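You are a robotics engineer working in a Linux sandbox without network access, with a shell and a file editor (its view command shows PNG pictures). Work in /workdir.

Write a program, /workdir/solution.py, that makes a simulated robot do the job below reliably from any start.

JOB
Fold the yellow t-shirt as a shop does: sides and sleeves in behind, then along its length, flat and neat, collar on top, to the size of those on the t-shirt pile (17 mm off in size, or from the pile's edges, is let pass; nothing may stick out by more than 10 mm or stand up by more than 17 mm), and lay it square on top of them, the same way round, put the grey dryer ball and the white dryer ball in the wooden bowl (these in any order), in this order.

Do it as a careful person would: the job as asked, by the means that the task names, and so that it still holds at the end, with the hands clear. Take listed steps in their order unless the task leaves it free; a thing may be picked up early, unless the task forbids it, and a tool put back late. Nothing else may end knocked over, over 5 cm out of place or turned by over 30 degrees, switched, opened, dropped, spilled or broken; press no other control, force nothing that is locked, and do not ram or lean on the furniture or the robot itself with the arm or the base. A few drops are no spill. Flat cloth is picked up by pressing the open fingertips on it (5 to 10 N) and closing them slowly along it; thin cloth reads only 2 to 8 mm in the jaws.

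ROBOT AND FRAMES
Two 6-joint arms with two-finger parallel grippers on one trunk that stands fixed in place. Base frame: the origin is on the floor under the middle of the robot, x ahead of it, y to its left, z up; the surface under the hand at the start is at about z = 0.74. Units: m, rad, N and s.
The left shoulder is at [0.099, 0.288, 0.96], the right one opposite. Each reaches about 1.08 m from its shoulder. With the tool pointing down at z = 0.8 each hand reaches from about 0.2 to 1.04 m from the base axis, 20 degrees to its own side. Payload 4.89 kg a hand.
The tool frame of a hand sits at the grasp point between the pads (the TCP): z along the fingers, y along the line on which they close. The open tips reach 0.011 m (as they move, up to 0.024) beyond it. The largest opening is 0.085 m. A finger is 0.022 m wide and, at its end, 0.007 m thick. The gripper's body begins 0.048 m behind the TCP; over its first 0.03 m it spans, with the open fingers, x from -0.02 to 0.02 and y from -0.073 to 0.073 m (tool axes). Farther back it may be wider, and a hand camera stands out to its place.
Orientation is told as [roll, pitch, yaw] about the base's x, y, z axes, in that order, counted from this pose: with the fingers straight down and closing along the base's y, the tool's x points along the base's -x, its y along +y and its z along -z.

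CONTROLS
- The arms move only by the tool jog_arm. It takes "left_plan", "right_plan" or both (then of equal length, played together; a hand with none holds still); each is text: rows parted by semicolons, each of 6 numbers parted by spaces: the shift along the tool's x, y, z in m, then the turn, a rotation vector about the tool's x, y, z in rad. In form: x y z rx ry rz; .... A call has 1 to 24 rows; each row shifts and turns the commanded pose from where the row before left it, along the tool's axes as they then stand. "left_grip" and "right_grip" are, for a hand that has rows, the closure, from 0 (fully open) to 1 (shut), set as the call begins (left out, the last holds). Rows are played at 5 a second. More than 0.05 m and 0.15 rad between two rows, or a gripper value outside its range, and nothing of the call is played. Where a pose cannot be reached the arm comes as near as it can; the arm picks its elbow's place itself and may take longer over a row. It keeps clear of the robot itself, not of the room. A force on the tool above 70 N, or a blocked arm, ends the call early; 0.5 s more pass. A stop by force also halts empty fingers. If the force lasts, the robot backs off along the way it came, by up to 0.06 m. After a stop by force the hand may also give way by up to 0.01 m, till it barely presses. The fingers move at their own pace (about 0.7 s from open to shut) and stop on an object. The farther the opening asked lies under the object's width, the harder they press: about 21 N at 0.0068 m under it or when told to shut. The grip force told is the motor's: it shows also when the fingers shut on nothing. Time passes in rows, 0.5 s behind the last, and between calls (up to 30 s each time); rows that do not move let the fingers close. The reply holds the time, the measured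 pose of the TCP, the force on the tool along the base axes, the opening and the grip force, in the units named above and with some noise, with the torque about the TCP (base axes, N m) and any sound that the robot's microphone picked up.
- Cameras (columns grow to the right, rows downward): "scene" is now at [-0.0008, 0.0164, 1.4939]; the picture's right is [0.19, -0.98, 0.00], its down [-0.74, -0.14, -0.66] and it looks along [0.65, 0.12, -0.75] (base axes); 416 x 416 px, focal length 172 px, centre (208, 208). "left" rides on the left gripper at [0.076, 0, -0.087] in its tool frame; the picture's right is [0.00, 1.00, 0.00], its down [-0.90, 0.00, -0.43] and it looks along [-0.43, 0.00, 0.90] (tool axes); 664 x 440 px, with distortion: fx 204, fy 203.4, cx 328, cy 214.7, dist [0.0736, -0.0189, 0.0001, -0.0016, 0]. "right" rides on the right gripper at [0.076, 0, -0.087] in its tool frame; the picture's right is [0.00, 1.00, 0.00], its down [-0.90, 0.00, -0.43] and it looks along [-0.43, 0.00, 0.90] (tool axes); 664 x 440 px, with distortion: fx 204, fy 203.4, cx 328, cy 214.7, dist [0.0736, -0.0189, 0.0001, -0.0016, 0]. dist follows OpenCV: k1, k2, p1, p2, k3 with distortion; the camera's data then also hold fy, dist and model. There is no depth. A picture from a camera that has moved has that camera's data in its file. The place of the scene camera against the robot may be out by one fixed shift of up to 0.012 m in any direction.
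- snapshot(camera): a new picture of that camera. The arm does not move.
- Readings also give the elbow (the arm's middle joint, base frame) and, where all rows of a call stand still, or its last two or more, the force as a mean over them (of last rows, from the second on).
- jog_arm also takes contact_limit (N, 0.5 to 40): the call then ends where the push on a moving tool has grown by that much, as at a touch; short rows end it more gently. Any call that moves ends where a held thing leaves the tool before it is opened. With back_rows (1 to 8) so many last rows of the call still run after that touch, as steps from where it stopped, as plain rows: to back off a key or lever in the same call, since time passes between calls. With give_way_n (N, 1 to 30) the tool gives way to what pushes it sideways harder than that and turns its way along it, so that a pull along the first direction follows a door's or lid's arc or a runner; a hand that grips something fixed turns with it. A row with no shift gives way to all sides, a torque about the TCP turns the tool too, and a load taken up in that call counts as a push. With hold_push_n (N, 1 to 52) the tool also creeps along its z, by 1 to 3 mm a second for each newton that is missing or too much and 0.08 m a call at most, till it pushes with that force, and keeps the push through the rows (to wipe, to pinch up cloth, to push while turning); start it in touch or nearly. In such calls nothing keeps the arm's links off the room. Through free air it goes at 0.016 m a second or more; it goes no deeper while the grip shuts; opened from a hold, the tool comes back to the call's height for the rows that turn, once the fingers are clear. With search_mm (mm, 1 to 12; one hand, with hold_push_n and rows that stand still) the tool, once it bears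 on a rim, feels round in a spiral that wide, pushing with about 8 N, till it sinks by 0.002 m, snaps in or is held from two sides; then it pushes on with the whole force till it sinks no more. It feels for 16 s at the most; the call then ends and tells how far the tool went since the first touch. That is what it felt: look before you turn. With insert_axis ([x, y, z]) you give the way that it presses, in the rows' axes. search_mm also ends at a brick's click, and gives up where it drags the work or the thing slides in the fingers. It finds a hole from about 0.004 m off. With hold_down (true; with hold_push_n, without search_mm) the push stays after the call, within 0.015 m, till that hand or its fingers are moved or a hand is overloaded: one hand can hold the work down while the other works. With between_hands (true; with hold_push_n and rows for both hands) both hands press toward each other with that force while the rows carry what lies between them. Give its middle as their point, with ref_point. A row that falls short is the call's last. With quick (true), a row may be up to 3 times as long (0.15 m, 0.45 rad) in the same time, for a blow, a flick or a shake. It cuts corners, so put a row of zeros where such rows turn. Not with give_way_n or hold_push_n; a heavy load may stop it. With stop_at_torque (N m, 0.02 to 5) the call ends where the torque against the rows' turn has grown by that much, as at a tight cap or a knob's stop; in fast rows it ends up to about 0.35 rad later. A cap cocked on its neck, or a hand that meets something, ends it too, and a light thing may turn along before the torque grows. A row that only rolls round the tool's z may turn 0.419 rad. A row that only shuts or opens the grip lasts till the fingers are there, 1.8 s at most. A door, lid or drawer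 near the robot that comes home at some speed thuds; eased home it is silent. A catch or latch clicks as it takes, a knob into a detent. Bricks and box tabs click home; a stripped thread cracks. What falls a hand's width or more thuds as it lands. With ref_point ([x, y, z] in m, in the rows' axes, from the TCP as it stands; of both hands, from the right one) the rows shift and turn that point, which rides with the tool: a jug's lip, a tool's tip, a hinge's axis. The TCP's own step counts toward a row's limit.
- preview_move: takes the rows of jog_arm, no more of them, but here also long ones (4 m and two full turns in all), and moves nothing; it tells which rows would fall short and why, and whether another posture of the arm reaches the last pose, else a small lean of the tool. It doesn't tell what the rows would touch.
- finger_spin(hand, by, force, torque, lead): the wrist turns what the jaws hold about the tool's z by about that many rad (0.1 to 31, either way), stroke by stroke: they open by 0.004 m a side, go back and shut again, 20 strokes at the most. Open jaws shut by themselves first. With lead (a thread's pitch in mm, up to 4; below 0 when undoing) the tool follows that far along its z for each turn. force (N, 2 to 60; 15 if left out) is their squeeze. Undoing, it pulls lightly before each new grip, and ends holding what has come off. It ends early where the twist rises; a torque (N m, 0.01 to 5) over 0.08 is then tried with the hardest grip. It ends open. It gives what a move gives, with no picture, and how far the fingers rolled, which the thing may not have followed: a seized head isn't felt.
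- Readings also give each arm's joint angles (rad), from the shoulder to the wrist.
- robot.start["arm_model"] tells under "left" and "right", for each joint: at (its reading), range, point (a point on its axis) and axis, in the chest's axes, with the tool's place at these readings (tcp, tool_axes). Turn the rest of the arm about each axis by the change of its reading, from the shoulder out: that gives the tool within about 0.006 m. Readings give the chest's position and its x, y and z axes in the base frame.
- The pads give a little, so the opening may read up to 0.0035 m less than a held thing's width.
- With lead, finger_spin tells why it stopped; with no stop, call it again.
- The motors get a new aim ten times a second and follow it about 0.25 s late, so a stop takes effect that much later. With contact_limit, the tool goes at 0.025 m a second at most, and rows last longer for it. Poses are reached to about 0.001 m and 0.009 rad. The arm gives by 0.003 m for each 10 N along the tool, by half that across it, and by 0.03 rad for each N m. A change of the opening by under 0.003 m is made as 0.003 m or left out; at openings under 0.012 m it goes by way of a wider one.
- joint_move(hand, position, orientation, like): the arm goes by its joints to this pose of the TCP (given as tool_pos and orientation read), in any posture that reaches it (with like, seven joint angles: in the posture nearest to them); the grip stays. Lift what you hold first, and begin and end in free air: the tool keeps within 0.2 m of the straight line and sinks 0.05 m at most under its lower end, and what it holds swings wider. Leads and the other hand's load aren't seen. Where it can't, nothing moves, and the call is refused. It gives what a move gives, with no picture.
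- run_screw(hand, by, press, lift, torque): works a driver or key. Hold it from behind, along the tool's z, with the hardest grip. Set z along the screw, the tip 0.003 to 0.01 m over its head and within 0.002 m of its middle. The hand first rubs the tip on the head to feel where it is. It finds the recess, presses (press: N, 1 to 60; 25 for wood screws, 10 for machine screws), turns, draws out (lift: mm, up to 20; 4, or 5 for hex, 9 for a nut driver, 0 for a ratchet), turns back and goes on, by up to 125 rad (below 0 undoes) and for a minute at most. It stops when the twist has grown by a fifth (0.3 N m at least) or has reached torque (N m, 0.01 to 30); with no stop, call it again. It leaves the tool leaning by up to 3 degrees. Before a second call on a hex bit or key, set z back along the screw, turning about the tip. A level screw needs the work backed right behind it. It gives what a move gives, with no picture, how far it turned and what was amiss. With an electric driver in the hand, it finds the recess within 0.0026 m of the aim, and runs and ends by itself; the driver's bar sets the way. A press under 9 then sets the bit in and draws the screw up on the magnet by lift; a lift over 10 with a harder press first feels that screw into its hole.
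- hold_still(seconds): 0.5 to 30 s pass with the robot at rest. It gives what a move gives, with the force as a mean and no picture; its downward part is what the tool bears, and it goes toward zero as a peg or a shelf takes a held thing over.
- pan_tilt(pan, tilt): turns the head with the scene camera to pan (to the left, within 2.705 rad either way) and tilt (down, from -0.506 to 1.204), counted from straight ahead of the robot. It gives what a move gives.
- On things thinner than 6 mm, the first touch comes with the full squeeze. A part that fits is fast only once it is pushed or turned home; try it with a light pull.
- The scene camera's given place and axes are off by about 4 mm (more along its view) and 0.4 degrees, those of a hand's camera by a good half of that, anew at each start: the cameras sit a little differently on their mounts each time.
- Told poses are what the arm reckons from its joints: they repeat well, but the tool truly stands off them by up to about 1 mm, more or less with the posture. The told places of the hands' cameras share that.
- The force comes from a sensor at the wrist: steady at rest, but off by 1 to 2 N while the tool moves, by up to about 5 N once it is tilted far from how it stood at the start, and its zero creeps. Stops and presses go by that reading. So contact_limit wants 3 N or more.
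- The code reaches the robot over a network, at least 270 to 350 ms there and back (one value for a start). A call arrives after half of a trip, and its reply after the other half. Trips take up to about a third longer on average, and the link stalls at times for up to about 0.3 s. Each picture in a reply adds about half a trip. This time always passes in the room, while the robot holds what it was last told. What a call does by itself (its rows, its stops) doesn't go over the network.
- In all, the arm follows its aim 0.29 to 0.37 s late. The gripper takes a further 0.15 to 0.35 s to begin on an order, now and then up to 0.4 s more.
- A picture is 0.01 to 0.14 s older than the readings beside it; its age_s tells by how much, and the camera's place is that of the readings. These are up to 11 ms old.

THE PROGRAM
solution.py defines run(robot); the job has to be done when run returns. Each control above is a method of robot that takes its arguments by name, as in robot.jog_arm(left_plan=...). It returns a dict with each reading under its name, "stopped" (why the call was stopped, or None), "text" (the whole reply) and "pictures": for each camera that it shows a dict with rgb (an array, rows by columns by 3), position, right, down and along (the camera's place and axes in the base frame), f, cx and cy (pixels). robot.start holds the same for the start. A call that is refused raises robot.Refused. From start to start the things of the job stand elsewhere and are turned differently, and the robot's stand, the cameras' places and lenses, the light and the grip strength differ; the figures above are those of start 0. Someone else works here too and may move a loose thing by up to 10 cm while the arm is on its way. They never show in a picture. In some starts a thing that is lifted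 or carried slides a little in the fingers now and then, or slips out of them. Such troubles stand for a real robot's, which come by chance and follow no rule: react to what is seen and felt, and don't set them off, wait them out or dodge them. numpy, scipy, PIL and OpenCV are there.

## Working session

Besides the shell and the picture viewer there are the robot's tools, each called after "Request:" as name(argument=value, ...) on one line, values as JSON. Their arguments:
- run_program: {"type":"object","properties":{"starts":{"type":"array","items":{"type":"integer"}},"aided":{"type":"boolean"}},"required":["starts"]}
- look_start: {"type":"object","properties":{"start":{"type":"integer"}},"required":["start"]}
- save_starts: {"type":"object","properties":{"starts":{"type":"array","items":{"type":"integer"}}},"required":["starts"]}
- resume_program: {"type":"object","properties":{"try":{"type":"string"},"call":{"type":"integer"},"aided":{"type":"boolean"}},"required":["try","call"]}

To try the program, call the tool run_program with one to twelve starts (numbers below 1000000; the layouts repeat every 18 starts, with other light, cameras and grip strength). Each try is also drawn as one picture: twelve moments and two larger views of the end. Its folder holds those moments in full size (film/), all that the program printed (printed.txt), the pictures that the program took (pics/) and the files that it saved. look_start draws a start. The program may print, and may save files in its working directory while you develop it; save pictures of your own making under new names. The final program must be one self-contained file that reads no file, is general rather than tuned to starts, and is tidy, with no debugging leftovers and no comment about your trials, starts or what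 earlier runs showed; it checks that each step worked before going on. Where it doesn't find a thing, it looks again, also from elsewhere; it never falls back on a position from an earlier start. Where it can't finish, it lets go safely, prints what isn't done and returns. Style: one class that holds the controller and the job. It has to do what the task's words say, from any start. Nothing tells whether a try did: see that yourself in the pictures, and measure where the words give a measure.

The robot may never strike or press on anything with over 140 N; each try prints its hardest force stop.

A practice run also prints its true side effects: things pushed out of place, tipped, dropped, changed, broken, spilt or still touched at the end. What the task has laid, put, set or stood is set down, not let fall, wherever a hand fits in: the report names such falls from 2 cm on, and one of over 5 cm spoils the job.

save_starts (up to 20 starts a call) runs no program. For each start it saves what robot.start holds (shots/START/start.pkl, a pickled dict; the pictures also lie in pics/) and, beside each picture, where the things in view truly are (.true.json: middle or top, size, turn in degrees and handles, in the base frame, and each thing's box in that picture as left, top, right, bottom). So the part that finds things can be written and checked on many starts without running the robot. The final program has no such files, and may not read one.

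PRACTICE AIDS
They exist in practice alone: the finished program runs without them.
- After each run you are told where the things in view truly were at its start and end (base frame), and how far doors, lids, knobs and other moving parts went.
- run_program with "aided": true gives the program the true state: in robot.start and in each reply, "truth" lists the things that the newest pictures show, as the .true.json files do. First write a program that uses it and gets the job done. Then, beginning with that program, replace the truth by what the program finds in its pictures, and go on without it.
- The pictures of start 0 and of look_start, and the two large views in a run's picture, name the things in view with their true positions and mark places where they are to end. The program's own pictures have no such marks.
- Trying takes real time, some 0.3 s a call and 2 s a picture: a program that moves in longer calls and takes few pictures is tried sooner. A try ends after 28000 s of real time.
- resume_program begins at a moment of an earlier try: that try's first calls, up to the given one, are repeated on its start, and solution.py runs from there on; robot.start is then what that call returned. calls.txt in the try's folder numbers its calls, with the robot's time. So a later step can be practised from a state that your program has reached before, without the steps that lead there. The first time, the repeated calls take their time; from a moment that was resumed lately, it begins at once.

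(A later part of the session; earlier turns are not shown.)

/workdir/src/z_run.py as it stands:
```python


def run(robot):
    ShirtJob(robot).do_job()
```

View /workdir/runs/020_start15/film.png

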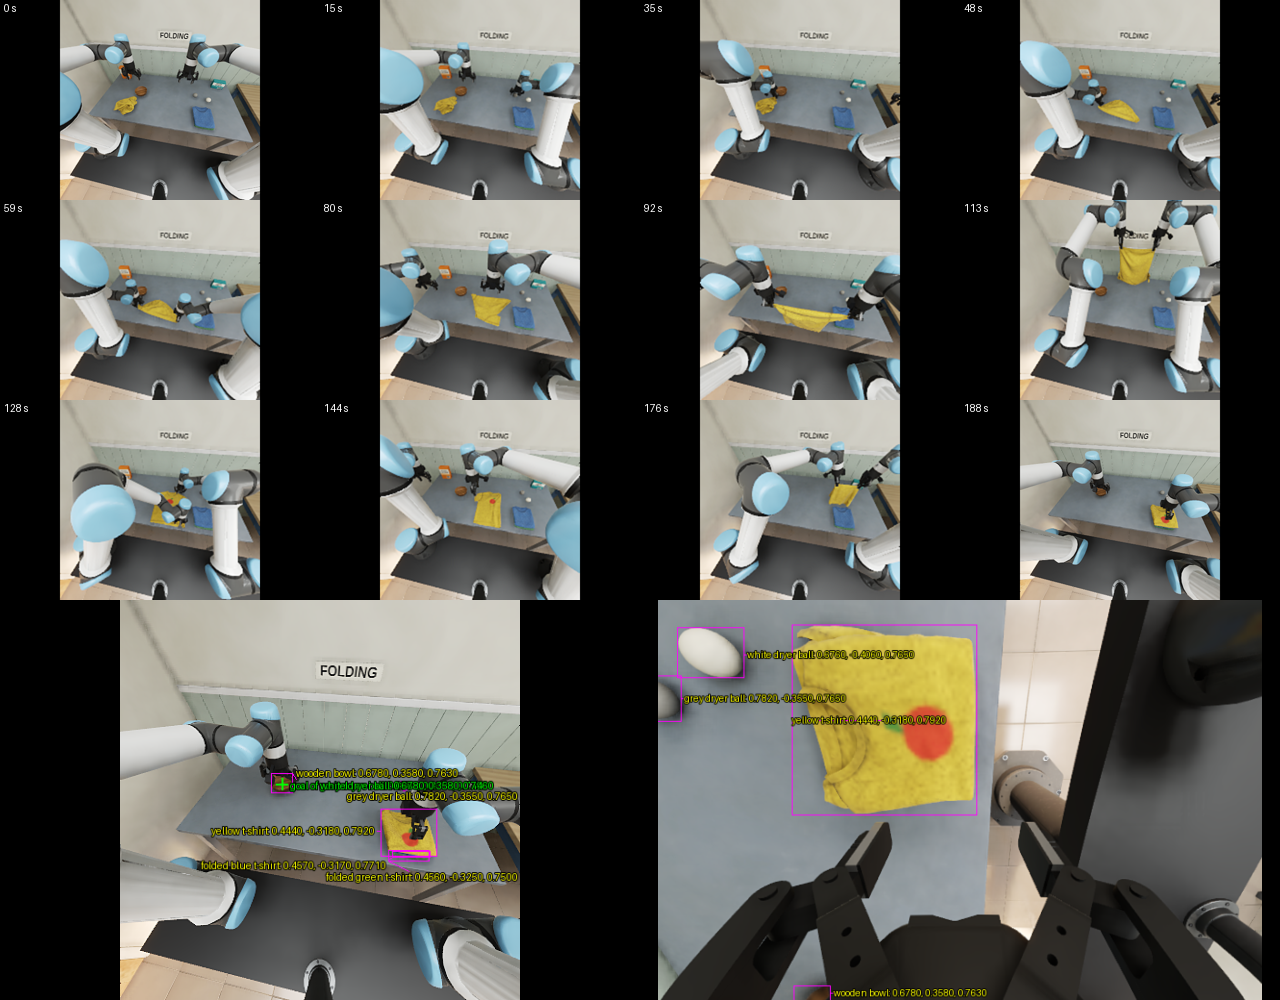

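```bash
cd /workdir; ls; ls src; wc -l src/*; cat build.sh; cat src/a_head.py
```

```text
__pycache__
arm.py
body.py
build.sh
cal.py
chk.py
dbg.py
dbg2.py
dbg3.py
endpics.py
fitdev.py
hue.py
lastpics.py
layouts.py
lg.sh
lib.py
mock.py
mont.py
old
ortho.py
pics
runs
shots
solution.py
src
st2.py
stages.py
start0
stereo.py
t1.py
t2.py
t3.py
thingsdev.py
tint.py
v
a_head.py
b_control.py
c_cloth.py
c_things.py
d_spread.py
e_fold.py
f_balls.py
g_job.py
p_probe.py
x_layouts.py
y_base.py
y_exp.py
z_run.py
  160 src/a_head.py
  309 src/b_control.py
  203 src/c_cloth.py
  139 src/c_things.py
  167 src/d_spread.py
  115 src/e_fold.py
  123 src/f_balls.py
   58 src/g_job.py
   15 src/p_probe.py
    2 src/x_layouts.py
   39 src/y_base.py
   17 src/y_exp.py
    4 src/z_run.py
 1351 total
#!/bin/bash
# build.sh [dev file]
cd /workdir/src
if [ -n "$1" ]; then tail="y_base.py $1.py"; else tail=z_run.py; fi
cat a_head.py b_control.py c_things.py c_cloth.py d_spread.py e_fold.py f_balls.py g_job.py $tail > ../solution.py
python3 -m py_compile ../solution.py
"""Fold the yellow t-shirt, lay it on the pile, and put the two dryer balls in the bowl."""
import contextlib
import itertools
from collections import namedtuple
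from types import SimpleNamespace

import cv2
import numpy as np
from scipy.spatial import cKDTree
from scipy.spatial.transform import Rotation

HANDS = ('left', 'right')
UP = np.array([0.0, 0.0, 1.0])
AHEAD, LEFT = np.array([1.0, 0.0]), np.array([0.0, 1.0])
TOOL_DOWN = np.diag([-1.0, 1.0, -1.0])
TIP = 0.024             # the shut fingertips lie this far beyond the TCP
JAW = 0.085             # largest opening
GATHER = 0.04           # opening with which cloth is pinched up
CELL = 0.0015           # pixel size of the top views
TABLE_DEPTH = 0.76
FIT_LIMIT = 0.017       # how far the folded shirt may be off the pile
PILE_HEIGHT, PILE_HALF = 0.042, np.array([0.1145, 0.0945])
BOWL_HEIGHT, BOWL_RADIUS, BOWL_FLOOR = 0.046, 0.071, 0.006
BALLS, BALL_RADIUS = ('first ball', 'second ball'), 0.025
BALL_GRIP, BALL_LOOSE = 0.04, 0.06      # openings that hold a ball and that let it go
BALL_DEPTH = 0.007      # a held ball's middle lies this far beyond the TCP
RAISE = np.array([0, 0, 0.11, 0, 0, 0])     # from a pose at a ball to the one over it

# One half of the flat shirt's outline, as (across from the middle, up from the hem).
HEM, ARMPIT, CUFF_LOW, CUFF_TOP = (0.156, 0.0), (0.157, 0.272), (0.203, 0.268), (0.247, 0.350)
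SHOULDER, NECK_POINT = (0.135, 0.408), (0.052, 0.452)
HALF_PATTERN = np.array([HEM, ARMPIT, CUFF_LOW, CUFF_TOP, SHOULDER, (0.066, 0.438), NECK_POINT, (0.028, 0.436)])


def dot(a, b):
    return (a * b).sum(-1)


def norm(v):
    return np.linalg.norm(v, axis=-1)


def unit(v):
    v = np.asarray(v, float)
    return v / np.maximum(norm(v), 1e-9)[..., None]


def left_of(v):
    """A plane vector turned a quarter turn anticlockwise."""
    return np.stack([-v[..., 1], v[..., 0]], -1)


def angle_of(v):
    return np.arctan2(v[..., 1], v[..., 0])


def heading(angle):
    return np.stack([np.cos(angle), np.sin(angle)], -1)


def wrapped(angle, period=2 * np.pi):
    return (angle + period / 2) % period - period / 2


def resampled(loop, step):
    """Evenly spaced points round a closed polygon, anticlockwise, and their outward normals."""
    loop = np.asarray(loop, float)
    if dot(left_of(loop), np.roll(loop, -1, 0)).sum() < 0:
        loop = loop[::-1]
    loop = np.vstack([loop, loop[:1]])
    run = np.r_[0, np.cumsum(norm(np.diff(loop, axis=0)))]
    at = np.linspace(0, run[-1], max(int(run[-1] / step), 8), endpoint=False)
    points = np.c_[np.interp(at, run, loop[:, 0]), np.interp(at, run, loop[:, 1])]
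    return points, -left_of(unit(np.roll(points, -2, 0) - np.roll(points, 2, 0)))


def capsule_gap(first, second):
    """Least distance between two sets of capsules (one end, other end, radius), for each pose."""
    p, d = first[0][:, :, None], (first[1] - first[0])[:, :, None]
    q, e = second[0][:, None], (second[1] - second[0])[:, None]
    r = p - q
    a, b, c, f, g = dot(d, d) + 1e-9, dot(d, e), dot(d, r), dot(e, r), dot(e, e) + 1e-9
    s = np.clip((b * f - c * g) / np.maximum(a * g - b * b, 1e-12), 0, 1)
    t = np.clip((b * s + f) / g, 0, 1)
    s = np.clip((b * t - c) / a, 0, 1)
    return (norm(r + s[..., None] * d - t[..., None] * e) - first[2][:, None] - second[2]).min((1, 2))


def project(picture, points):
    """Pixel places of points in a picture; far outside it for those the lens cannot show."""
    offset = np.asarray(points, float) - picture['position']
    depth = offset @ picture['along']
    x, y = (offset @ picture[axis] / np.maximum(depth, 1e-3) for axis in ('right', 'down'))
    r2 = x * x + y * y
    k1, k2, p1, p2, k3 = picture['dist'] if picture.get('dist') is not None else np.zeros(5)
    gain = 1 + r2 * (k1 + r2 * (k2 + r2 * k3))
    column = (x * gain + 2 * p1 * x * y + p2 * (r2 + 2 * x * x)) * picture['f'] + picture['cx'] - 0.5
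    row = (y * gain + p1 * (r2 + 2 * y * y) + 2 * p2 * x * y) * picture.get('fy', picture['f']) + picture['cy'] - 0.5
    return np.where(((depth > 0.01) & (r2 < 4.2))[..., None], np.stack([column, row], -1), -1e4)


def sample(field, picture, points):
    """A picture's field at a table of points; NaN where they are out of view or behind the fingers."""
    column, row = project(picture, points).astype(np.float32).transpose(2, 0, 1)
    clear = (column > 0) & (column < field.shape[1] - 1) & (row > 0) & (row < picture['cy'] + 0.16 * picture['f'])
    values = cv2.remap(field.astype(np.float32), column, row, cv2.INTER_LINEAR)
    values[~clear] = np.nan
    return values


def warmth(picture):
    """How much redder than blue each pixel is, which light and shade hardly change."""
    level = np.log(cv2.GaussianBlur(picture['rgb'].astype(np.float32), (0, 0), 0.8) + 4)
    return level[..., 0] - level[..., 2]


def hsv(picture):
    return cv2.split(cv2.cvtColor(cv2.GaussianBlur(picture['rgb'], (0, 0), 0.7), cv2.COLOR_RGB2HSV))


def level_grid(low, high, step, z):
    """Points on a level rectangle, in rows along x and columns along y."""
    xs, ys = (np.arange(a, b, step) for a, b in zip(low, high))
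    return np.stack(np.meshgrid(xs, ys, [z], indexing='ij'), -1)[:, :, 0]


def ring(middle, radius, count=8):
    """Points on a circle round one place, or round each of several."""
    return (np.atleast_2d(middle)[:, None] + radius * heading(np.arange(count) * 2 * np.pi / count)).reshape(-1, 2)


def distance_to(thing, points):
    """How far points in the table's plane lie outside a thing."""
    offset = (points - thing.middle) @ np.array([thing.axis, left_of(thing.axis)]).T
    return norm(np.maximum(np.abs(offset) - thing.half, 0)) - thing.radius


def box_corners(thing):
    return thing.middle + ([[1, 1], [1, -1], [-1, -1], [-1, 1]] * thing.half) @ [thing.axis, left_of(thing.axis)]


# A hand's pose is (x, y, height of the fingertips' lowest corner, yaw, lean x, lean y); the lean
# points to the side to which the wrist is tipped and is as long as the angle.
LEANS = np.vstack([np.zeros((1, 2))] + [size * heading(np.arange(12) * np.pi / 6)
                                        for size in (0.12, 0.25, 0.4, 0.55, 0.7, 0.85, 1.0, 1.2, 1.4)])
# A straight move: goals by hand, length of a row, the fingers' opening, still rows at its end,
# and whether the goals must be met as given or may be leant to bring them within reach.
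Leg = namedtuple('Leg', 'goals step opening rest exact', defaults=(0, False))
# A pinch: where, the line on which the fingers close, the hand's lean, and its shift while closing.
Pinch = namedtuple('Pinch', 'point across lean slide', defaults=(np.zeros(2), np.zeros(2)))
# A station of pinched cloth: a point for each pinch, height over the table, turn and lean since the
# pinch, and then as for a leg.
Station = namedtuple('Station', 'points height turn lean step opening rest',
                     defaults=(0.0, np.zeros(2), 0.045, 0.0, 0))
# Something on the table: a box with rounded sides.
Thing = namedtuple('Thing', 'middle axis half radius top')


class Halted(Exception):
    """A step could not be carried out."""
```

```bash
cd /workdir; cat src/b_control.py
```

```text
class ShirtJob:
    """Drives both arms and their cameras, and does the job with them."""

    def __init__(self, robot):
        self.robot, self.reply = robot, robot.start
        self.table = 0.74
        self.bounds = np.array([[0.2, -0.9], [0.95, 0.3]])      # of the table; cautious till it is seen
        self.things, self.hem, self.bowl_home = {}, None, None
        self.arms = {hand: self.read_arm(hand) for hand in HANDS}
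        self.opening = dict.fromkeys(HANDS, JAW)
        self.aim, self.frame = dict.fromkeys(HANDS, np.zeros(6)), {}
        self.take_measured_poses()
        self.pattern, self.pattern_normals = resampled(np.vstack([HALF_PATTERN, HALF_PATTERN[::-1] * [-1, 1]]), 0.003)
        grid = np.stack(np.meshgrid(np.arange(-120, 121), np.arange(-45, 196), indexing='ij'), -1) * 0.004
        self.nearest_in_pattern = cKDTree(self.pattern).query(grid)[1]

    # ---- Model of the arms ----

    def read_arm(self, hand):
        """Link lengths of an arm, and the place and axes of its camera in the tool frame."""
        start = self.robot.start
        model, picture = start['arm_model'][hand], start['pictures'][hand]
        point, axis = np.add(model['point'], start['chest position']), np.array(model['axis'])
        tcp, axes = self.measured_frame(hand)
        return SimpleNamespace(
            base=point[0], offset=(point[6] - point[0]) @ axis[1], link=abs((point[6] - point[5]) @ axis[5]),
            upper=norm(np.cross(point[3] - point[1], axis[1])), fore=norm(np.cross(point[4] - point[3], axis[1])),
            tool=abs((np.add(model['tcp'], start['chest position']) - point[5]) @ axis[6]),
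            camera=(picture['position'] - tcp) @ axes,
            camera_axes=np.array([picture[name] for name in ('right', 'down', 'along')]) @ axes)

    @staticmethod
    def fingertip(opening):
        """An outer corner of a fingertip, in the tool frame."""
        return [0.011, opening / 2 + 0.007, np.interp(opening, [0.025, 0.042, 0.059, JAW], [TIP, 0.022, 0.019, 0.0107])]

    def finger_drop(self, axes, opening):
        """How far the fingertips' lowest corner lies below the TCP."""
        return np.abs(axes[..., 2, :]) @ self.fingertip(opening)

    def frames(self, poses, opening):
        """TCP positions and tool axes of poses."""
        poses = np.atleast_2d(poses)
        lean = Rotation.from_rotvec(np.c_[left_of(poses[:, 4:]), np.zeros(len(poses))])
        axes = (lean * Rotation.from_rotvec(poses[:, 3:4] * UP)).as_matrix() @ TOOL_DOWN
        return np.c_[poses[:, :2] - TIP * axes[:, :2, 2], poses[:, 2] + self.finger_drop(axes, opening)], axes

    def measured_frame(self, hand):
        axes = Rotation.from_euler('xyz', self.reply[hand + '_orientation']).as_matrix() @ TOOL_DOWN
        return np.array(self.reply[hand + '_tool_pos'], float), axes

    def take_measured_poses(self):
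        for hand in HANDS:
            tcp, axes = self.frame[hand] = self.measured_frame(hand)
            lean = -unit(axes[:2, 2]) * np.arccos(min(-axes[2, 2], 1.0))
            yaw = angle_of(Rotation.from_rotvec([*left_of(-lean), 0]).apply(-axes[:, 0]))
            yaw = self.aim[hand][3] + wrapped(yaw - self.aim[hand][3])
            self.aim[hand] = np.r_[tcp[:2] + TIP * axes[:2, 2], tcp[2] - self.finger_drop(axes, self.opening[hand]),
                                   yaw, lean]

    def posture(self, hand, poses, opening):
        """For each pose: the least margin to the arm's limits and the room, and the arm's capsules."""
        arm, poses = self.arms[hand], np.atleast_2d(poses)
        tcp, axes = self.frames(poses, opening)
        x, y, z = axes.transpose(2, 0, 1)
        wrist = tcp - arm.tool * z
        out = (wrist - arm.base)[:, :2]
        swing = angle_of(out) - np.arcsin(arm.offset / np.maximum(norm(out), abs(arm.offset) + 1e-6))
        along = np.c_[heading(swing), np.zeros(len(poses))]
        beside = np.cross(UP, along)
        link = unit(np.cross(z, beside))
        knee = wrist - arm.link * link
        fore_end = knee - arm.offset * beside
        far, high = dot(fore_end - arm.base, along), fore_end[:, 2] - arm.base[2]
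        span = np.hypot(far, high)
        lift = np.arctan2(high, far) + np.arccos(
            np.clip((arm.upper ** 2 + span ** 2 - arm.fore ** 2) / (2 * arm.upper * span), -1, 1))
        elbow = arm.base + arm.upper * (np.cos(lift)[:, None] * along + np.sin(lift)[:, None] * UP)
        roll = np.arctan2(dot(np.cross(link, x), z), -dot(link, x))
        inner, base = arm.offset * beside, np.broadcast_to(arm.base, tcp.shape)
        capsules = (
            np.stack([wrist - 0.02 * z, tcp - 0.05 * z, tcp - 0.065 * z - 0.05 * y, tcp - 0.095 * z, knee,
                      fore_end - 0.15 * inner, elbow, elbow, base + inner, base - 0.15 * UP], 1),
            np.stack([tcp - 0.11 * z, tcp + 0.01 * z, tcp - 0.065 * z + 0.05 * y, tcp + 0.08 * x - 0.095 * z, wrist,
                      knee, fore_end, elbow + 1.2 * inner, elbow + inner, base], 1),
            np.array([0.048, 0.025, 0.025, 0.03, 0.048, 0.048, 0.05, 0.09, 0.09, 0.10]))
        own_hand, shoulder = ([capsules[0][:, part], capsules[1][:, part], capsules[2][part]] for part in (slice(5), slice(8, 10)))
        stand = norm(np.maximum(own_hand[1][..., ::2] - [0.17, 0.80], 0)) - own_hand[2]
        walls = self.bounds[1] + [-0.01, 0.3] - np.maximum(capsules[0], capsules[1])[..., :2] - capsules[2][:, None]
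        margins = [arm.upper + arm.fore - span - 0.012, capsule_gap(own_hand, shoulder) - 0.012, stand.min(1) - 0.015,
                   0.1 * (2.85 - np.abs(roll)), 2.0 - np.abs(poses[:, 3] - swing - roll),
                   0.1 * (0.9 - np.abs(dot(z, beside))), 1.6 - norm(poses[:, 4:]), walls.min((1, 2)),
                   self.room_margin(tcp, axes, opening, np.stack([wrist, knee, fore_end], 1))]
        return np.min(margins, 0), capsules

    def room_margin(self, tcp, axes, opening, joints):
        """How far a hand and its wrist joints stay off the table and the things on it."""
        quarter = np.array([self.fingertip(opening), [0.011, opening / 2 + 0.018, -0.015],
                            [0.02, 0.052 + opening / 4, -0.048], [0.03, 0.072, -0.078], [0.04, 0.04, -0.12]])
        hull = np.vstack([(quarter[:, None] * [[1, 1, 1], [1, -1, 1], [-1, 1, 1], [-1, -1, 1]]).reshape(-1, 3),
                          [[0.1, 0.025, -0.07], [0.1, -0.025, -0.07]]])
        points = np.concatenate([tcp[:, None] + hull @ axes.transpose(0, 2, 1), joints], 1)
        above = np.r_[np.full(8, -0.012), np.full(14, 0.005), np.full(3, 0.06)]
        aside = np.r_[np.zeros(22), np.full(3, 0.06)]
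        margin = points[..., 2] - self.table - above
        for thing in self.things.values():
            beside = distance_to(thing, points[..., :2]) - aside
            margin = np.minimum(margin, np.maximum(beside, points[..., 2] - thing.top - above))
        return margin.min(1)

    # ---- Planning ----

    def settle(self, wanted, before, opening, leant=None, leans=None):
        """The least further leans that make the wanted poses possible for both arms at once."""
        options = []
        for hand in HANDS:
            extra = np.zeros((1, 2)) if hand not in wanted else leans[hand] if leans else LEANS
            poses = wanted.get(hand, before[hand]) + np.c_[np.zeros((len(extra), 4)), extra]
            margin, capsules = self.posture(hand, poses, opening)
            cost = dot(extra, extra) + (0.5 * norm(extra - leant[hand]) ** 2 if leant and hand in wanted else 0)
            options.append((poses, np.where((margin > 0.004) | (hand not in wanted), cost, np.inf), capsules))
        (left, left_cost, left_parts), (right, right_cost, right_parts) = options
        total = left_cost[:, None] + right_cost
        order = np.argsort(total, axis=None)[:min(np.isfinite(total).sum(), 2500)]
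        for batch in np.split(order, [1, 40, 300, 1000]):
            i, j = np.unravel_index(batch, total.shape)
            apart = capsule_gap((left_parts[0][i], left_parts[1][i], left_parts[2]),
                                (right_parts[0][j], right_parts[1][j], right_parts[2])) > 0.02
            if apart.any():
                i, j = i[apart][0], j[apart][0]
                return {'left': left[i], 'right': right[j]}, total[i, j]
        return None, np.inf

    def plan(self, legs, start):
        """Rows of poses for each leg, and a cost for the leaning they need; (None, inf) if impossible."""
        now, wanted, leant = dict(start), dict(start), dict.fromkeys(HANDS, np.zeros(2))
        planned, cost = [], 0.0
        for leg in legs:
            change = {hand: goal - wanted[hand] for hand, goal in leg.goals.items()}
            parts = int(max(norm(c[:3]) + 0.15 * norm(c[3:]) for c in change.values()) / 0.12) + 1
            keys = [now]
            for part in range(1, parts + 1):
                on_way = {hand: wanted[hand] + change[hand] * part / parts for hand in change}
                if leg.exact and part == parts:
                    key = {**now, **on_way}
                else:
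                    key, extra = self.settle(on_way, now, leg.opening, leant)
                    if key is None:
                        return None, np.inf
                    cost += extra / parts
                leant.update({hand: (key[hand] - on_way[hand])[4:] for hand in change})
                keys.append(key)
            wanted.update(leg.goals)
            now = keys[-1]
            rows = self.rows_through(keys, leg)
            if not self.is_clear(rows, leg, keys[0]):
                return None, np.inf
            planned.append((rows, leg.opening))
        return planned, cost

    @staticmethod
    def rows_through(keys, leg):
        """Evenly timed poses along a line of key poses, for the hands that the leg moves."""
        lines = {hand: np.array([key[hand] for key in keys]) for hand in leg.goals}
        turn_per_row = np.clip(3 * leg.step, 0.13, 0.38)
        steps = [np.diff(line, axis=0) for line in lines.values()]
        times = np.max([np.maximum(norm(s[:, :3]) / leg.step, norm(s[:, 3:]) / turn_per_row) for s in steps], 0)
        times = np.r_[0, np.cumsum(times + 1e-6)]
        count = int(np.ceil(times[-1]))
        at = np.r_[np.arange(1, count + 1) / count, np.ones(leg.rest)] * times[-1]
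        return {hand: np.stack([np.interp(at, times, column) for column in line.T], 1) for hand, line in lines.items()}

    def is_clear(self, rows, leg, start):
        """Whether rows keep within the limits, or at least get no worse than the pose they begin at."""
        count = len(next(iter(rows.values())))
        capsules = []
        for hand in HANDS:
            poses = np.vstack([start[hand], rows.get(hand, np.tile(start[hand], (count, 1)))])
            margin, parts = self.posture(hand, poses, leg.opening)
            if margin[1:].min() < min(-0.006, margin[0] - 0.002):
                return False
            capsules.append(parts)
        gaps = capsule_gap(*capsules)
        return gaps[1:].min() >= min(0.008, gaps[0] - 0.002)

    def parked(self, hand, places):
        """A wanted pose on the hand's own side of some places, out of the other's way and view."""
        side, places = np.sign(self.arms[hand].base[1]), np.atleast_2d(places)
        y = side * np.clip((side * places[:, 1]).max() + 0.5, 0.15, min(0.65, (side * self.bounds[:, 1]).max() - 0.1))
        return np.array([np.clip(places[:, 0].min(), 0.45, 0.6), y, self.table + 0.25, 0, 0, 0])

    def route(self, goals, opening):
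        """A plan that takes the hands through free air to these poses, or None."""
        def raised(poses):
            return {hand: np.r_[pose[:2], max(pose[2], self.table + 0.2), pose[3:]] for hand, pose in poses.items()}

        def legs(*stops):
            return [Leg(stop, 0.12, opening, 0, all(stop[hand] is goals.get(hand) for hand in stop)) for stop in stops]

        home = {hand: np.r_[0.5, self.arms[hand].base[1], self.table + 0.3, 0, 0, 0] for hand in goals}
        ways = [legs(goals), legs(raised({hand: self.aim[hand] for hand in goals}), raised(goals), goals)]
        for order in itertools.permutations(goals):
            ways.append(legs(*[{hand: goals[hand]} for hand in order]))
        ways.append(legs(home, raised(goals), goals))
        for order in itertools.permutations(goals):
            ways.append(legs(home, *[stop for hand in order for stop in (raised({hand: goals[hand]}), {hand: goals[hand]})]))
        return next(filter(None, (self.plan(way, self.aim)[0] for way in ways)), None)

    # ---- Moving ----

    def play(self, planned, **options):
        """Play planned legs, as few calls as the rows and openings allow. Raises Halted at a stop."""
        for opening, group in itertools.groupby(planned, key=lambda leg: leg[1]):
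            group = [rows for rows, _ in group]
            lines = {hand: [self.aim[hand]] for hand in HANDS if any(hand in rows for rows in group)}
            for rows in group:
                count = len(next(iter(rows.values())))
                for hand, line in lines.items():
                    line.extend(rows.get(hand, [line[-1]] * count))
            total = len(next(iter(lines.values()))) - 1
            for chunk in np.array_split(np.arange(1, total + 1), -(-total // 24)):
                self.jog({hand: np.array(line)[chunk] for hand, line in lines.items()}, opening, options)

    def jog(self, rows, opening, options):
        arguments = dict(options)
        for hand, poses in rows.items():
            tcp, axes = self.frames(poses, opening)
            tcp, axes = np.vstack([self.frame[hand][0], tcp]), np.concatenate([self.frame[hand][1][None], axes])
            back = axes[:-1].transpose(0, 2, 1)
            shifts = (back @ np.diff(tcp, axis=0)[..., None])[..., 0]
            turns = Rotation.from_matrix(back @ axes[1:]).as_rotvec()
            arguments[hand + '_plan'] = '; '.join(' '.join('%.5f' % v for v in row) for row in np.c_[shifts, turns])
            if norm(shifts).max() > 0.0495 or norm(turns).max() > 0.149:
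                arguments['quick'] = True
            if opening != self.opening[hand]:
                arguments[hand + '_grip'] = self.closure(opening)
            self.aim[hand], self.frame[hand], self.opening[hand] = poses[-1], (tcp[-1], axes[-1]), opening
        self.reply = self.robot.jog_arm(**arguments)
        if self.reply['stopped'] or 'short by' in self.reply['text']:
            self.take_measured_poses()
            raise Halted(self.reply['stopped'] or 'a pose was out of reach')

    def travel(self, goals, opening):
        """Take hands through free air to poses and let them come to rest. False if there is no way."""
        way = goals and self.route(goals, opening)
        if way:
            self.play(way + [({hand: pose[None] for hand, pose in goals.items()}, opening)])
        return bool(way)

    def reach(self, hand, pose, opening):
        """Take one hand to a pose, with the other hand parked out of its way. False if there is no way."""
        other = HANDS[hand == 'left']
        goals = self.settle({other: self.parked(other, pose[:2])}, {**self.aim, hand: pose}, opening)[0]
        return self.travel(goals, opening)

    @staticmethod
    def closure(opening):
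        return float(np.clip(1 - opening / JAW, 0, 1))

    def shift(self, hands, by, step, opening, rest=0, **options):
        """Move hands straight by a shift (one for all, or one for each hand), as they are turned."""
        goals = {hand: self.aim[hand] + np.r_[by[hand] if isinstance(by, dict) else by, 0, 0, 0] for hand in hands}
        self.play([(self.rows_through([self.aim, goals], Leg(goals, step, opening, rest)), opening)], **options)

    def push_up(self, hand):
        return self.reply[hand + '_wrist_force'][2]

    # ---- Looking ----

    def turned_poses(self, yaws, opening):
        """Poses at the origin for these yaws and all moderate leans, with their TCPs and tool axes."""
        poses = np.array([np.r_[0, 0, 0, yaw, lean] for yaw in yaws for lean in LEANS[:61]])
        return poses, *self.frames(poses, opening)

    def view_poses(self, hand, region, opening):
        """Poses from which a hand's camera sees all points of a region clear of its fingers, with their costs."""
        arm = self.arms[hand]
        middle = np.r_[(region.min(0) + region.max(0)) / 2, self.table]
        turns, tcp, axes = self.turned_poses(np.arange(-8, 9) * np.pi / 8, opening)
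        camera_axes = arm.camera_axes @ axes.transpose(0, 2, 1)
        sight = unit(camera_axes[:, 2] - 0.33 * camera_axes[:, 1])
        found = []
        for distance in np.arange(0.24, 0.8, 0.04):
            camera = middle - distance * sight
            seen = (np.c_[region, np.full(len(region), self.table)] - camera[:, None]) @ camera_axes.transpose(0, 2, 1)
            across, down = seen[..., 0] / seen[..., 2], seen[..., 1] / seen[..., 2]
            good = (np.abs(across) < 1.2) & (down > -0.96) & (down < (0.13 if opening == JAW else -0.03)) & (seen[..., 2] > 0)
            poses = np.c_[camera - axes @ arm.camera - tcp, turns[:, 3:]]
            cost = distance + 0.8 * norm(sight[:, :2]) ** 2 + 0.03 * np.abs(poses[:, 3] - self.aim[hand][3])
            found.append(np.c_[poses, cost][good.all(1) & (poses[:, 2] > self.table + 0.13)])
        found = np.vstack(found)
        found = found[np.argsort(found[:, 6])[:2500]]
        return found[self.posture(hand, found[:, :6], opening)[0] > 0.01] if len(found) else found

    def look(self, region, hands=HANDS, opening=JAW):
        """Take a picture of a region of the table, with the other hand out of the way."""
        region = cv2.convexHull(np.float32(region))[:, 0].astype(float)
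        on_left = region[:, 1].mean() > self.bounds[:, 1].mean() + 0.2
        options = [(option[6] + 0.3 * ((hand == 'left') != on_left), hand, option[:6])
                   for hand in hands for option in self.view_poses(hand, region, opening)[:60:4]]
        for _, hand, pose in sorted(options, key=lambda option: option[0]):
            if self.reach(hand, pose, opening):
                return self.picture(hand)
        raise Halted('no camera can be brought over the place')

    def picture(self, hand):
        return self.robot.snapshot(camera=hand)['pictures'][hand]
```

```bash
cd /workdir; cat src/c_cloth.py
```

```text
    # ---- Seeing the shirt ----

    def shirt_in(self, picture, middle, half=0.5):
        """The yellow shirt's outline in a picture, or None."""
        hue, saturation, value = hsv(picture)
        height = self.surface(middle) + (0.015 if self.surface(middle) else 0.005)
        shirt = self.patch(picture, (hue >= 20) & (hue <= 38) & (saturation > 95) & (value > 50), middle, half, height)
        if shirt:
            red = ((hue < 11) | (hue > 172)) & (saturation > 110) & (value > 70)
            shirt.shows_print = np.nansum(sample(red, picture, shirt.points[None, ::4])) * 4 * CELL ** 2 > 0.0006
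        return shirt

    def see_shirt(self, expected, margin=0.025):
        """The shirt's whole outline, looked for round the expected points, and then farther out."""
        for _ in range(4):
            region = ring(expected, margin)
            shirt = self.shirt_in(self.look(region), region.mean(0))
            if shirt and shirt.whole:
                return shirt
            expected, margin = (shirt.edge[::4], 0.07) if shirt else (expected, margin + 0.06)
        raise Halted('the yellow t-shirt is not in sight')

    @staticmethod
    def corners(edge, reach=8):
        """Indices of an outline's convex corners, and the directions in which they point."""
        back, forth = unit(edge - np.roll(edge, reach, 0)), unit(np.roll(edge, -reach, 0) - edge)
        bend = np.arctan2(dot(left_of(back), forth), dot(back, forth))
        peak = (bend > min(0.5, bend.max() - 1e-6)) & (bend >= np.max([np.roll(bend, k) for k in range(-reach, reach + 1)], 0))
        return np.flatnonzero(peak), unit(back - forth)[peak]

    def fit_pattern(self, shirt):
        """Lay the flat shirt's pattern, a little sheared if need be, on as much of the outline as it matches.

        Adds place (pattern point -> table), score (about the matched length) and miss (for each pattern point).
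        """
        maps = []
        for (i, own), (j, its), extra in itertools.product(zip(*self.corners(shirt.edge)), zip(*self.corners(self.pattern)),
                                                           (-0.4, -0.13, 0.13, 0.4)):
            x = heading(angle_of(its) - angle_of(own) + extra)
            turn = np.array([x, left_of(x)])
            maps.append(np.vstack([turn, self.pattern[j] - (shirt.edge[i] - shirt.middle) @ turn]))
        maps, normals = np.array(maps), shirt.normals[::3]
        points = np.c_[shirt.edge[::3] - shirt.middle, np.ones(len(normals))]
        for width in np.r_[np.geomspace(0.04, 0.01, 12), np.full(4, 0.01)]:
            at = points @ maps
            cell = np.clip(np.rint(at / 0.004).astype(int) + [120, 45], 0, 240)
            near = self.nearest_in_pattern[cell[..., 0], cell[..., 1]]
            off, way = at - self.pattern[near], self.pattern_normals[near]
            weight = np.exp(-dot(off, off) / width ** 2) * (dot(normals @ maps[:, :2], way) > 0.75)
            x = unit(maps[:, 0] - left_of(maps[:, 1]))
            strain = (maps[:, :2] - np.stack([x, left_of(x)], 1)).reshape(-1, 4)
            score = 0.009 * (weight.sum(1) - 2 * (dot(off, way) > 0.025).sum(1)) - 2 * dot(strain, strain)
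            slopes = (points[:, :, None] * way[:, :, None]).reshape(len(maps), -1, 6)
            weighted = (slopes * weight[..., None]).transpose(0, 2, 1)
            pull = weighted @ dot(off, way)[..., None] + 0.03 * np.c_[strain, np.zeros((len(maps), 2))][..., None]
            maps = maps - np.linalg.solve(weighted @ slopes + np.diag([0.03] * 4 + [0.3] * 2), pull).reshape(-1, 3, 2)
            maps = maps[np.argsort(-score)[:max(len(maps) * 4 // 5, 4)]]
        back, origin = np.linalg.inv(maps[0, :2]), maps[0, 2]
        shirt.place = lambda point: shirt.middle + (np.asarray(point) - origin) @ back
        shirt.score, shirt.across, shirt.along = score.max(), unit(back[0]), unit(back[1])
        shirt.miss = cKDTree(shirt.edge).query(shirt.place(self.pattern))[0]
        return shirt

    def shows(self, shirt, point, radius=0.05):
        """The share of the pattern round one of its points that the outline matches."""
        return (shirt.miss[norm(self.pattern - point) < radius] < 0.012).mean()

    @staticmethod
    def edge_along(shirt, point, way):
        """The place nearest to a point where the outline crosses the line from it along a direction."""
        offset = shirt.edge - point
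        rank = np.abs(offset @ left_of(way)) + 0.02 * np.abs(offset @ way) + (shirt.normals @ way < 0.1)
        return point + way * (offset[rank.argmin()] @ way)

    @staticmethod
    def tip_pinch(shirt, index, depth=0.02):
        """A pinch just inside a tip of the outline, closing across it."""
        tip = shirt.edge[index]
        inward = unit(shirt.edge[norm(shirt.edge - tip) < 0.04].mean(0) - tip - 0.002 * shirt.normals[index])
        return Pinch(tip + depth * inward, left_of(inward))

    # ---- Handling cloth ----

    def plan_handling(self, pinches, stations, opening=GATHER):
        """The best choice of hands and wrist turns for pinching cloth and taking it along stations."""
        best = None
        for hands, flips in itertools.product(itertools.permutations(HANDS, len(pinches)),
                                              itertools.product((0, np.pi), repeat=len(pinches))):
            wanted, leans = {}, {}
            for hand, pinch, flip in zip(hands, pinches, flips):
                outward = angle_of(pinch.point - self.arms[hand].base[:2])
                yaw = outward + wrapped(angle_of(pinch.across) - np.pi / 2 + flip - outward)
                wanted[hand] = np.r_[pinch.point, self.table + self.surface(pinch.point), yaw, pinch.lean]
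                leans[hand] = np.arange(-7, 8)[:, None] * 0.1 * left_of(pinch.across)
            for hand in set(HANDS) - set(hands):
                wanted[hand], leans[hand] = self.parked(hand, np.vstack([s.points for s in stations])), LEANS
            down, cost = self.settle(wanted, self.aim, opening, leans=leans)
            if down is None:
                continue
            cost = 4 * cost + 0.01 * sum(abs(wanted[hand][3] - self.aim[hand][3]) for hand in hands)
            cost += sum(max(-np.sign(self.arms[hand].base[1]) * down[hand][1] - 0.1, 0) for hand in hands)
            if cost > (best.cost if best else 1e3):
                continue
            legs = [Leg({hand: np.r_[point, self.table + s.height, down[hand][3] + s.turn,
                                     down[hand][4:] @ [heading(s.turn), left_of(heading(s.turn))] + s.lean]
                         for hand, point in zip(hands, s.points)}, s.step, s.opening, s.rest) for s in stations]
            held = dict(down)
            for hand, pinch in zip(hands, pinches):
                held[hand] = down[hand] + np.r_[pinch.slide, 0, 0, 0, 0]
            carry, extra = self.plan(legs, held)
            if cost + extra >= (best.cost if best else 1e3):
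                continue
            over = self.settle({hand: down[hand] + [0, 0, 0.09, 0, 0, 0] for hand in hands}, down, opening)[0]
            way = over and self.route(over, opening)
            descent = way and self.plan([Leg({hand: down[hand] + [0, 0, 0.02, 0, 0, 0] for hand in hands},
                                             0.045, opening, 2, True)], over)[0]
            if descent:
                best = SimpleNamespace(cost=cost + extra, hands=hands, approach=way + descent, carry=carry,
                                       opening=opening, slides={hand: p.slide for hand, p in zip(hands, pinches)})
        return best

    def best_handling(self, options, opening=GATHER):
        """The best of some options (drawback, pinches, stations), which come by rising drawback; None if none will do."""
        best = None
        for drawback, pinches, stations in options:
            if best and best.cost < drawback + 1.0:
                break
            handling = self.plan_handling(pinches, stations, opening)
            if handling and (best is None or handling.cost + drawback < best.cost):
                best, best.cost = handling, handling.cost + drawback
        return best

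    def surface(self, point):
        """Height over the table of what cloth lies on at a point."""
        pile = self.things.get('pile')
        return PILE_HEIGHT if pile and distance_to(pile, point) <= 0 else 0.0

    def pinch_up(self, handling):
        """Press the open fingertips on the cloth and shut them along it."""
        hands, opening = handling.hands, handling.opening
        self.play(handling.approach)
        zero = {hand: self.push_up(hand) for hand in hands}
        self.shift(hands, [0, 0, -0.0195], 0.01, opening, rest=2)
        for _ in range(5):
            force = {hand: self.push_up(hand) - zero[hand] for hand in hands}
            if all(3 < f < 12 for f in force.values()):
                break
            self.shift(hands, {hand: [0, 0, (f - 6.5) * 0.0003] for hand, f in force.items()}, 0.01, opening, rest=2)
        self.shift(hands, {hand: np.r_[handling.slides[hand], (force[hand] - 9) * 0.0003] for hand in hands}, 0.007, 0.0, rest=3)
        if min(self.reply[hand + '_grip_width'] for hand in hands) < 0.0012:
            raise Halted('the fingers shut on nothing')

    def handle(self, handling):
        """Pinch, carry and let go as planned. False if there is no plan or the cloth had to be put down."""
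        if handling is None:
            return False
        try:
            self.pinch_up(handling)
            self.play(handling.carry)
            return True
        except Halted as reason:
            print('Handling the shirt was broken off:', reason)
            self.put_down()
            return False

    def put_down(self):
        """Lower whatever the hands hold to what lies below, let go and lift the hands clear."""
        holding = [hand for hand in HANDS if self.opening[hand] == 0]
        low = [hand for hand in HANDS if hand in holding or self.aim[hand][2] < self.table + 0.1]
        for hands, height, opening in ((holding, 0.03, 0.0), (holding, 0.03, GATHER), (low, 0.14, GATHER)):
            goals = {hand: np.r_[self.aim[hand][:2], self.table + self.surface(self.aim[hand][:2]) + height, self.aim[hand][3:]]
                     for hand in hands}
            try:
                self.play(goals and self.plan([Leg(goals, 0.045, opening, 2)], self.aim)[0] or [])
            except Halted:
                continue

    @staticmethod
    def lay_stations(held, ends, way, length, drag=0.06, tilt=0.4, surface=0.0, turn=0.0):
        """Stations that lift cloth till it hangs free and lay it out behind the hands as they go one way."""
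        held, ends = np.asarray(held), np.asarray(ends)
        spread, end_spread = held - held.mean(0), ends - ends.mean(0)
        if len(held) > 1:
            turn = wrapped(angle_of(end_spread[0]) - angle_of(spread[0]))
        hang = ends.mean(0) - way * (length + drag)

        def on_way(share):
            size = norm(spread) + share * (norm(end_spread) - norm(spread))
            return held.mean(0) + share * (hang - held.mean(0)) + size[:, None] * heading(angle_of(spread) + share * turn)

        top = surface + length + 0.015
        return [Station(held, 0.04 + surface), Station(on_way(0.25), 0.75 * top, 0.25 * turn, step=0.06),
                Station(on_way(0.6), top, 0.6 * turn, step=0.06), Station(on_way(1.0), top, turn, step=0.06, rest=2),
                Station(ends - 0.05 * way, surface + 0.045, turn, tilt * way),
                Station(ends, surface + 0.004, turn, tilt * way, 0.03)]

    @staticmethod
    def leave_stations(last, way, opening=0.024, back=0.035, rise=0.004):
        """Stations that open the fingers and draw them off the cloth's edge, which they stroke flat."""
        last = last._replace(opening=opening, step=0.02)
        clear = last._replace(points=last.points + back * way, height=last.height + rise)
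        return [last._replace(rest=2), clear, clear._replace(height=last.height + 0.1, step=0.045)]
```

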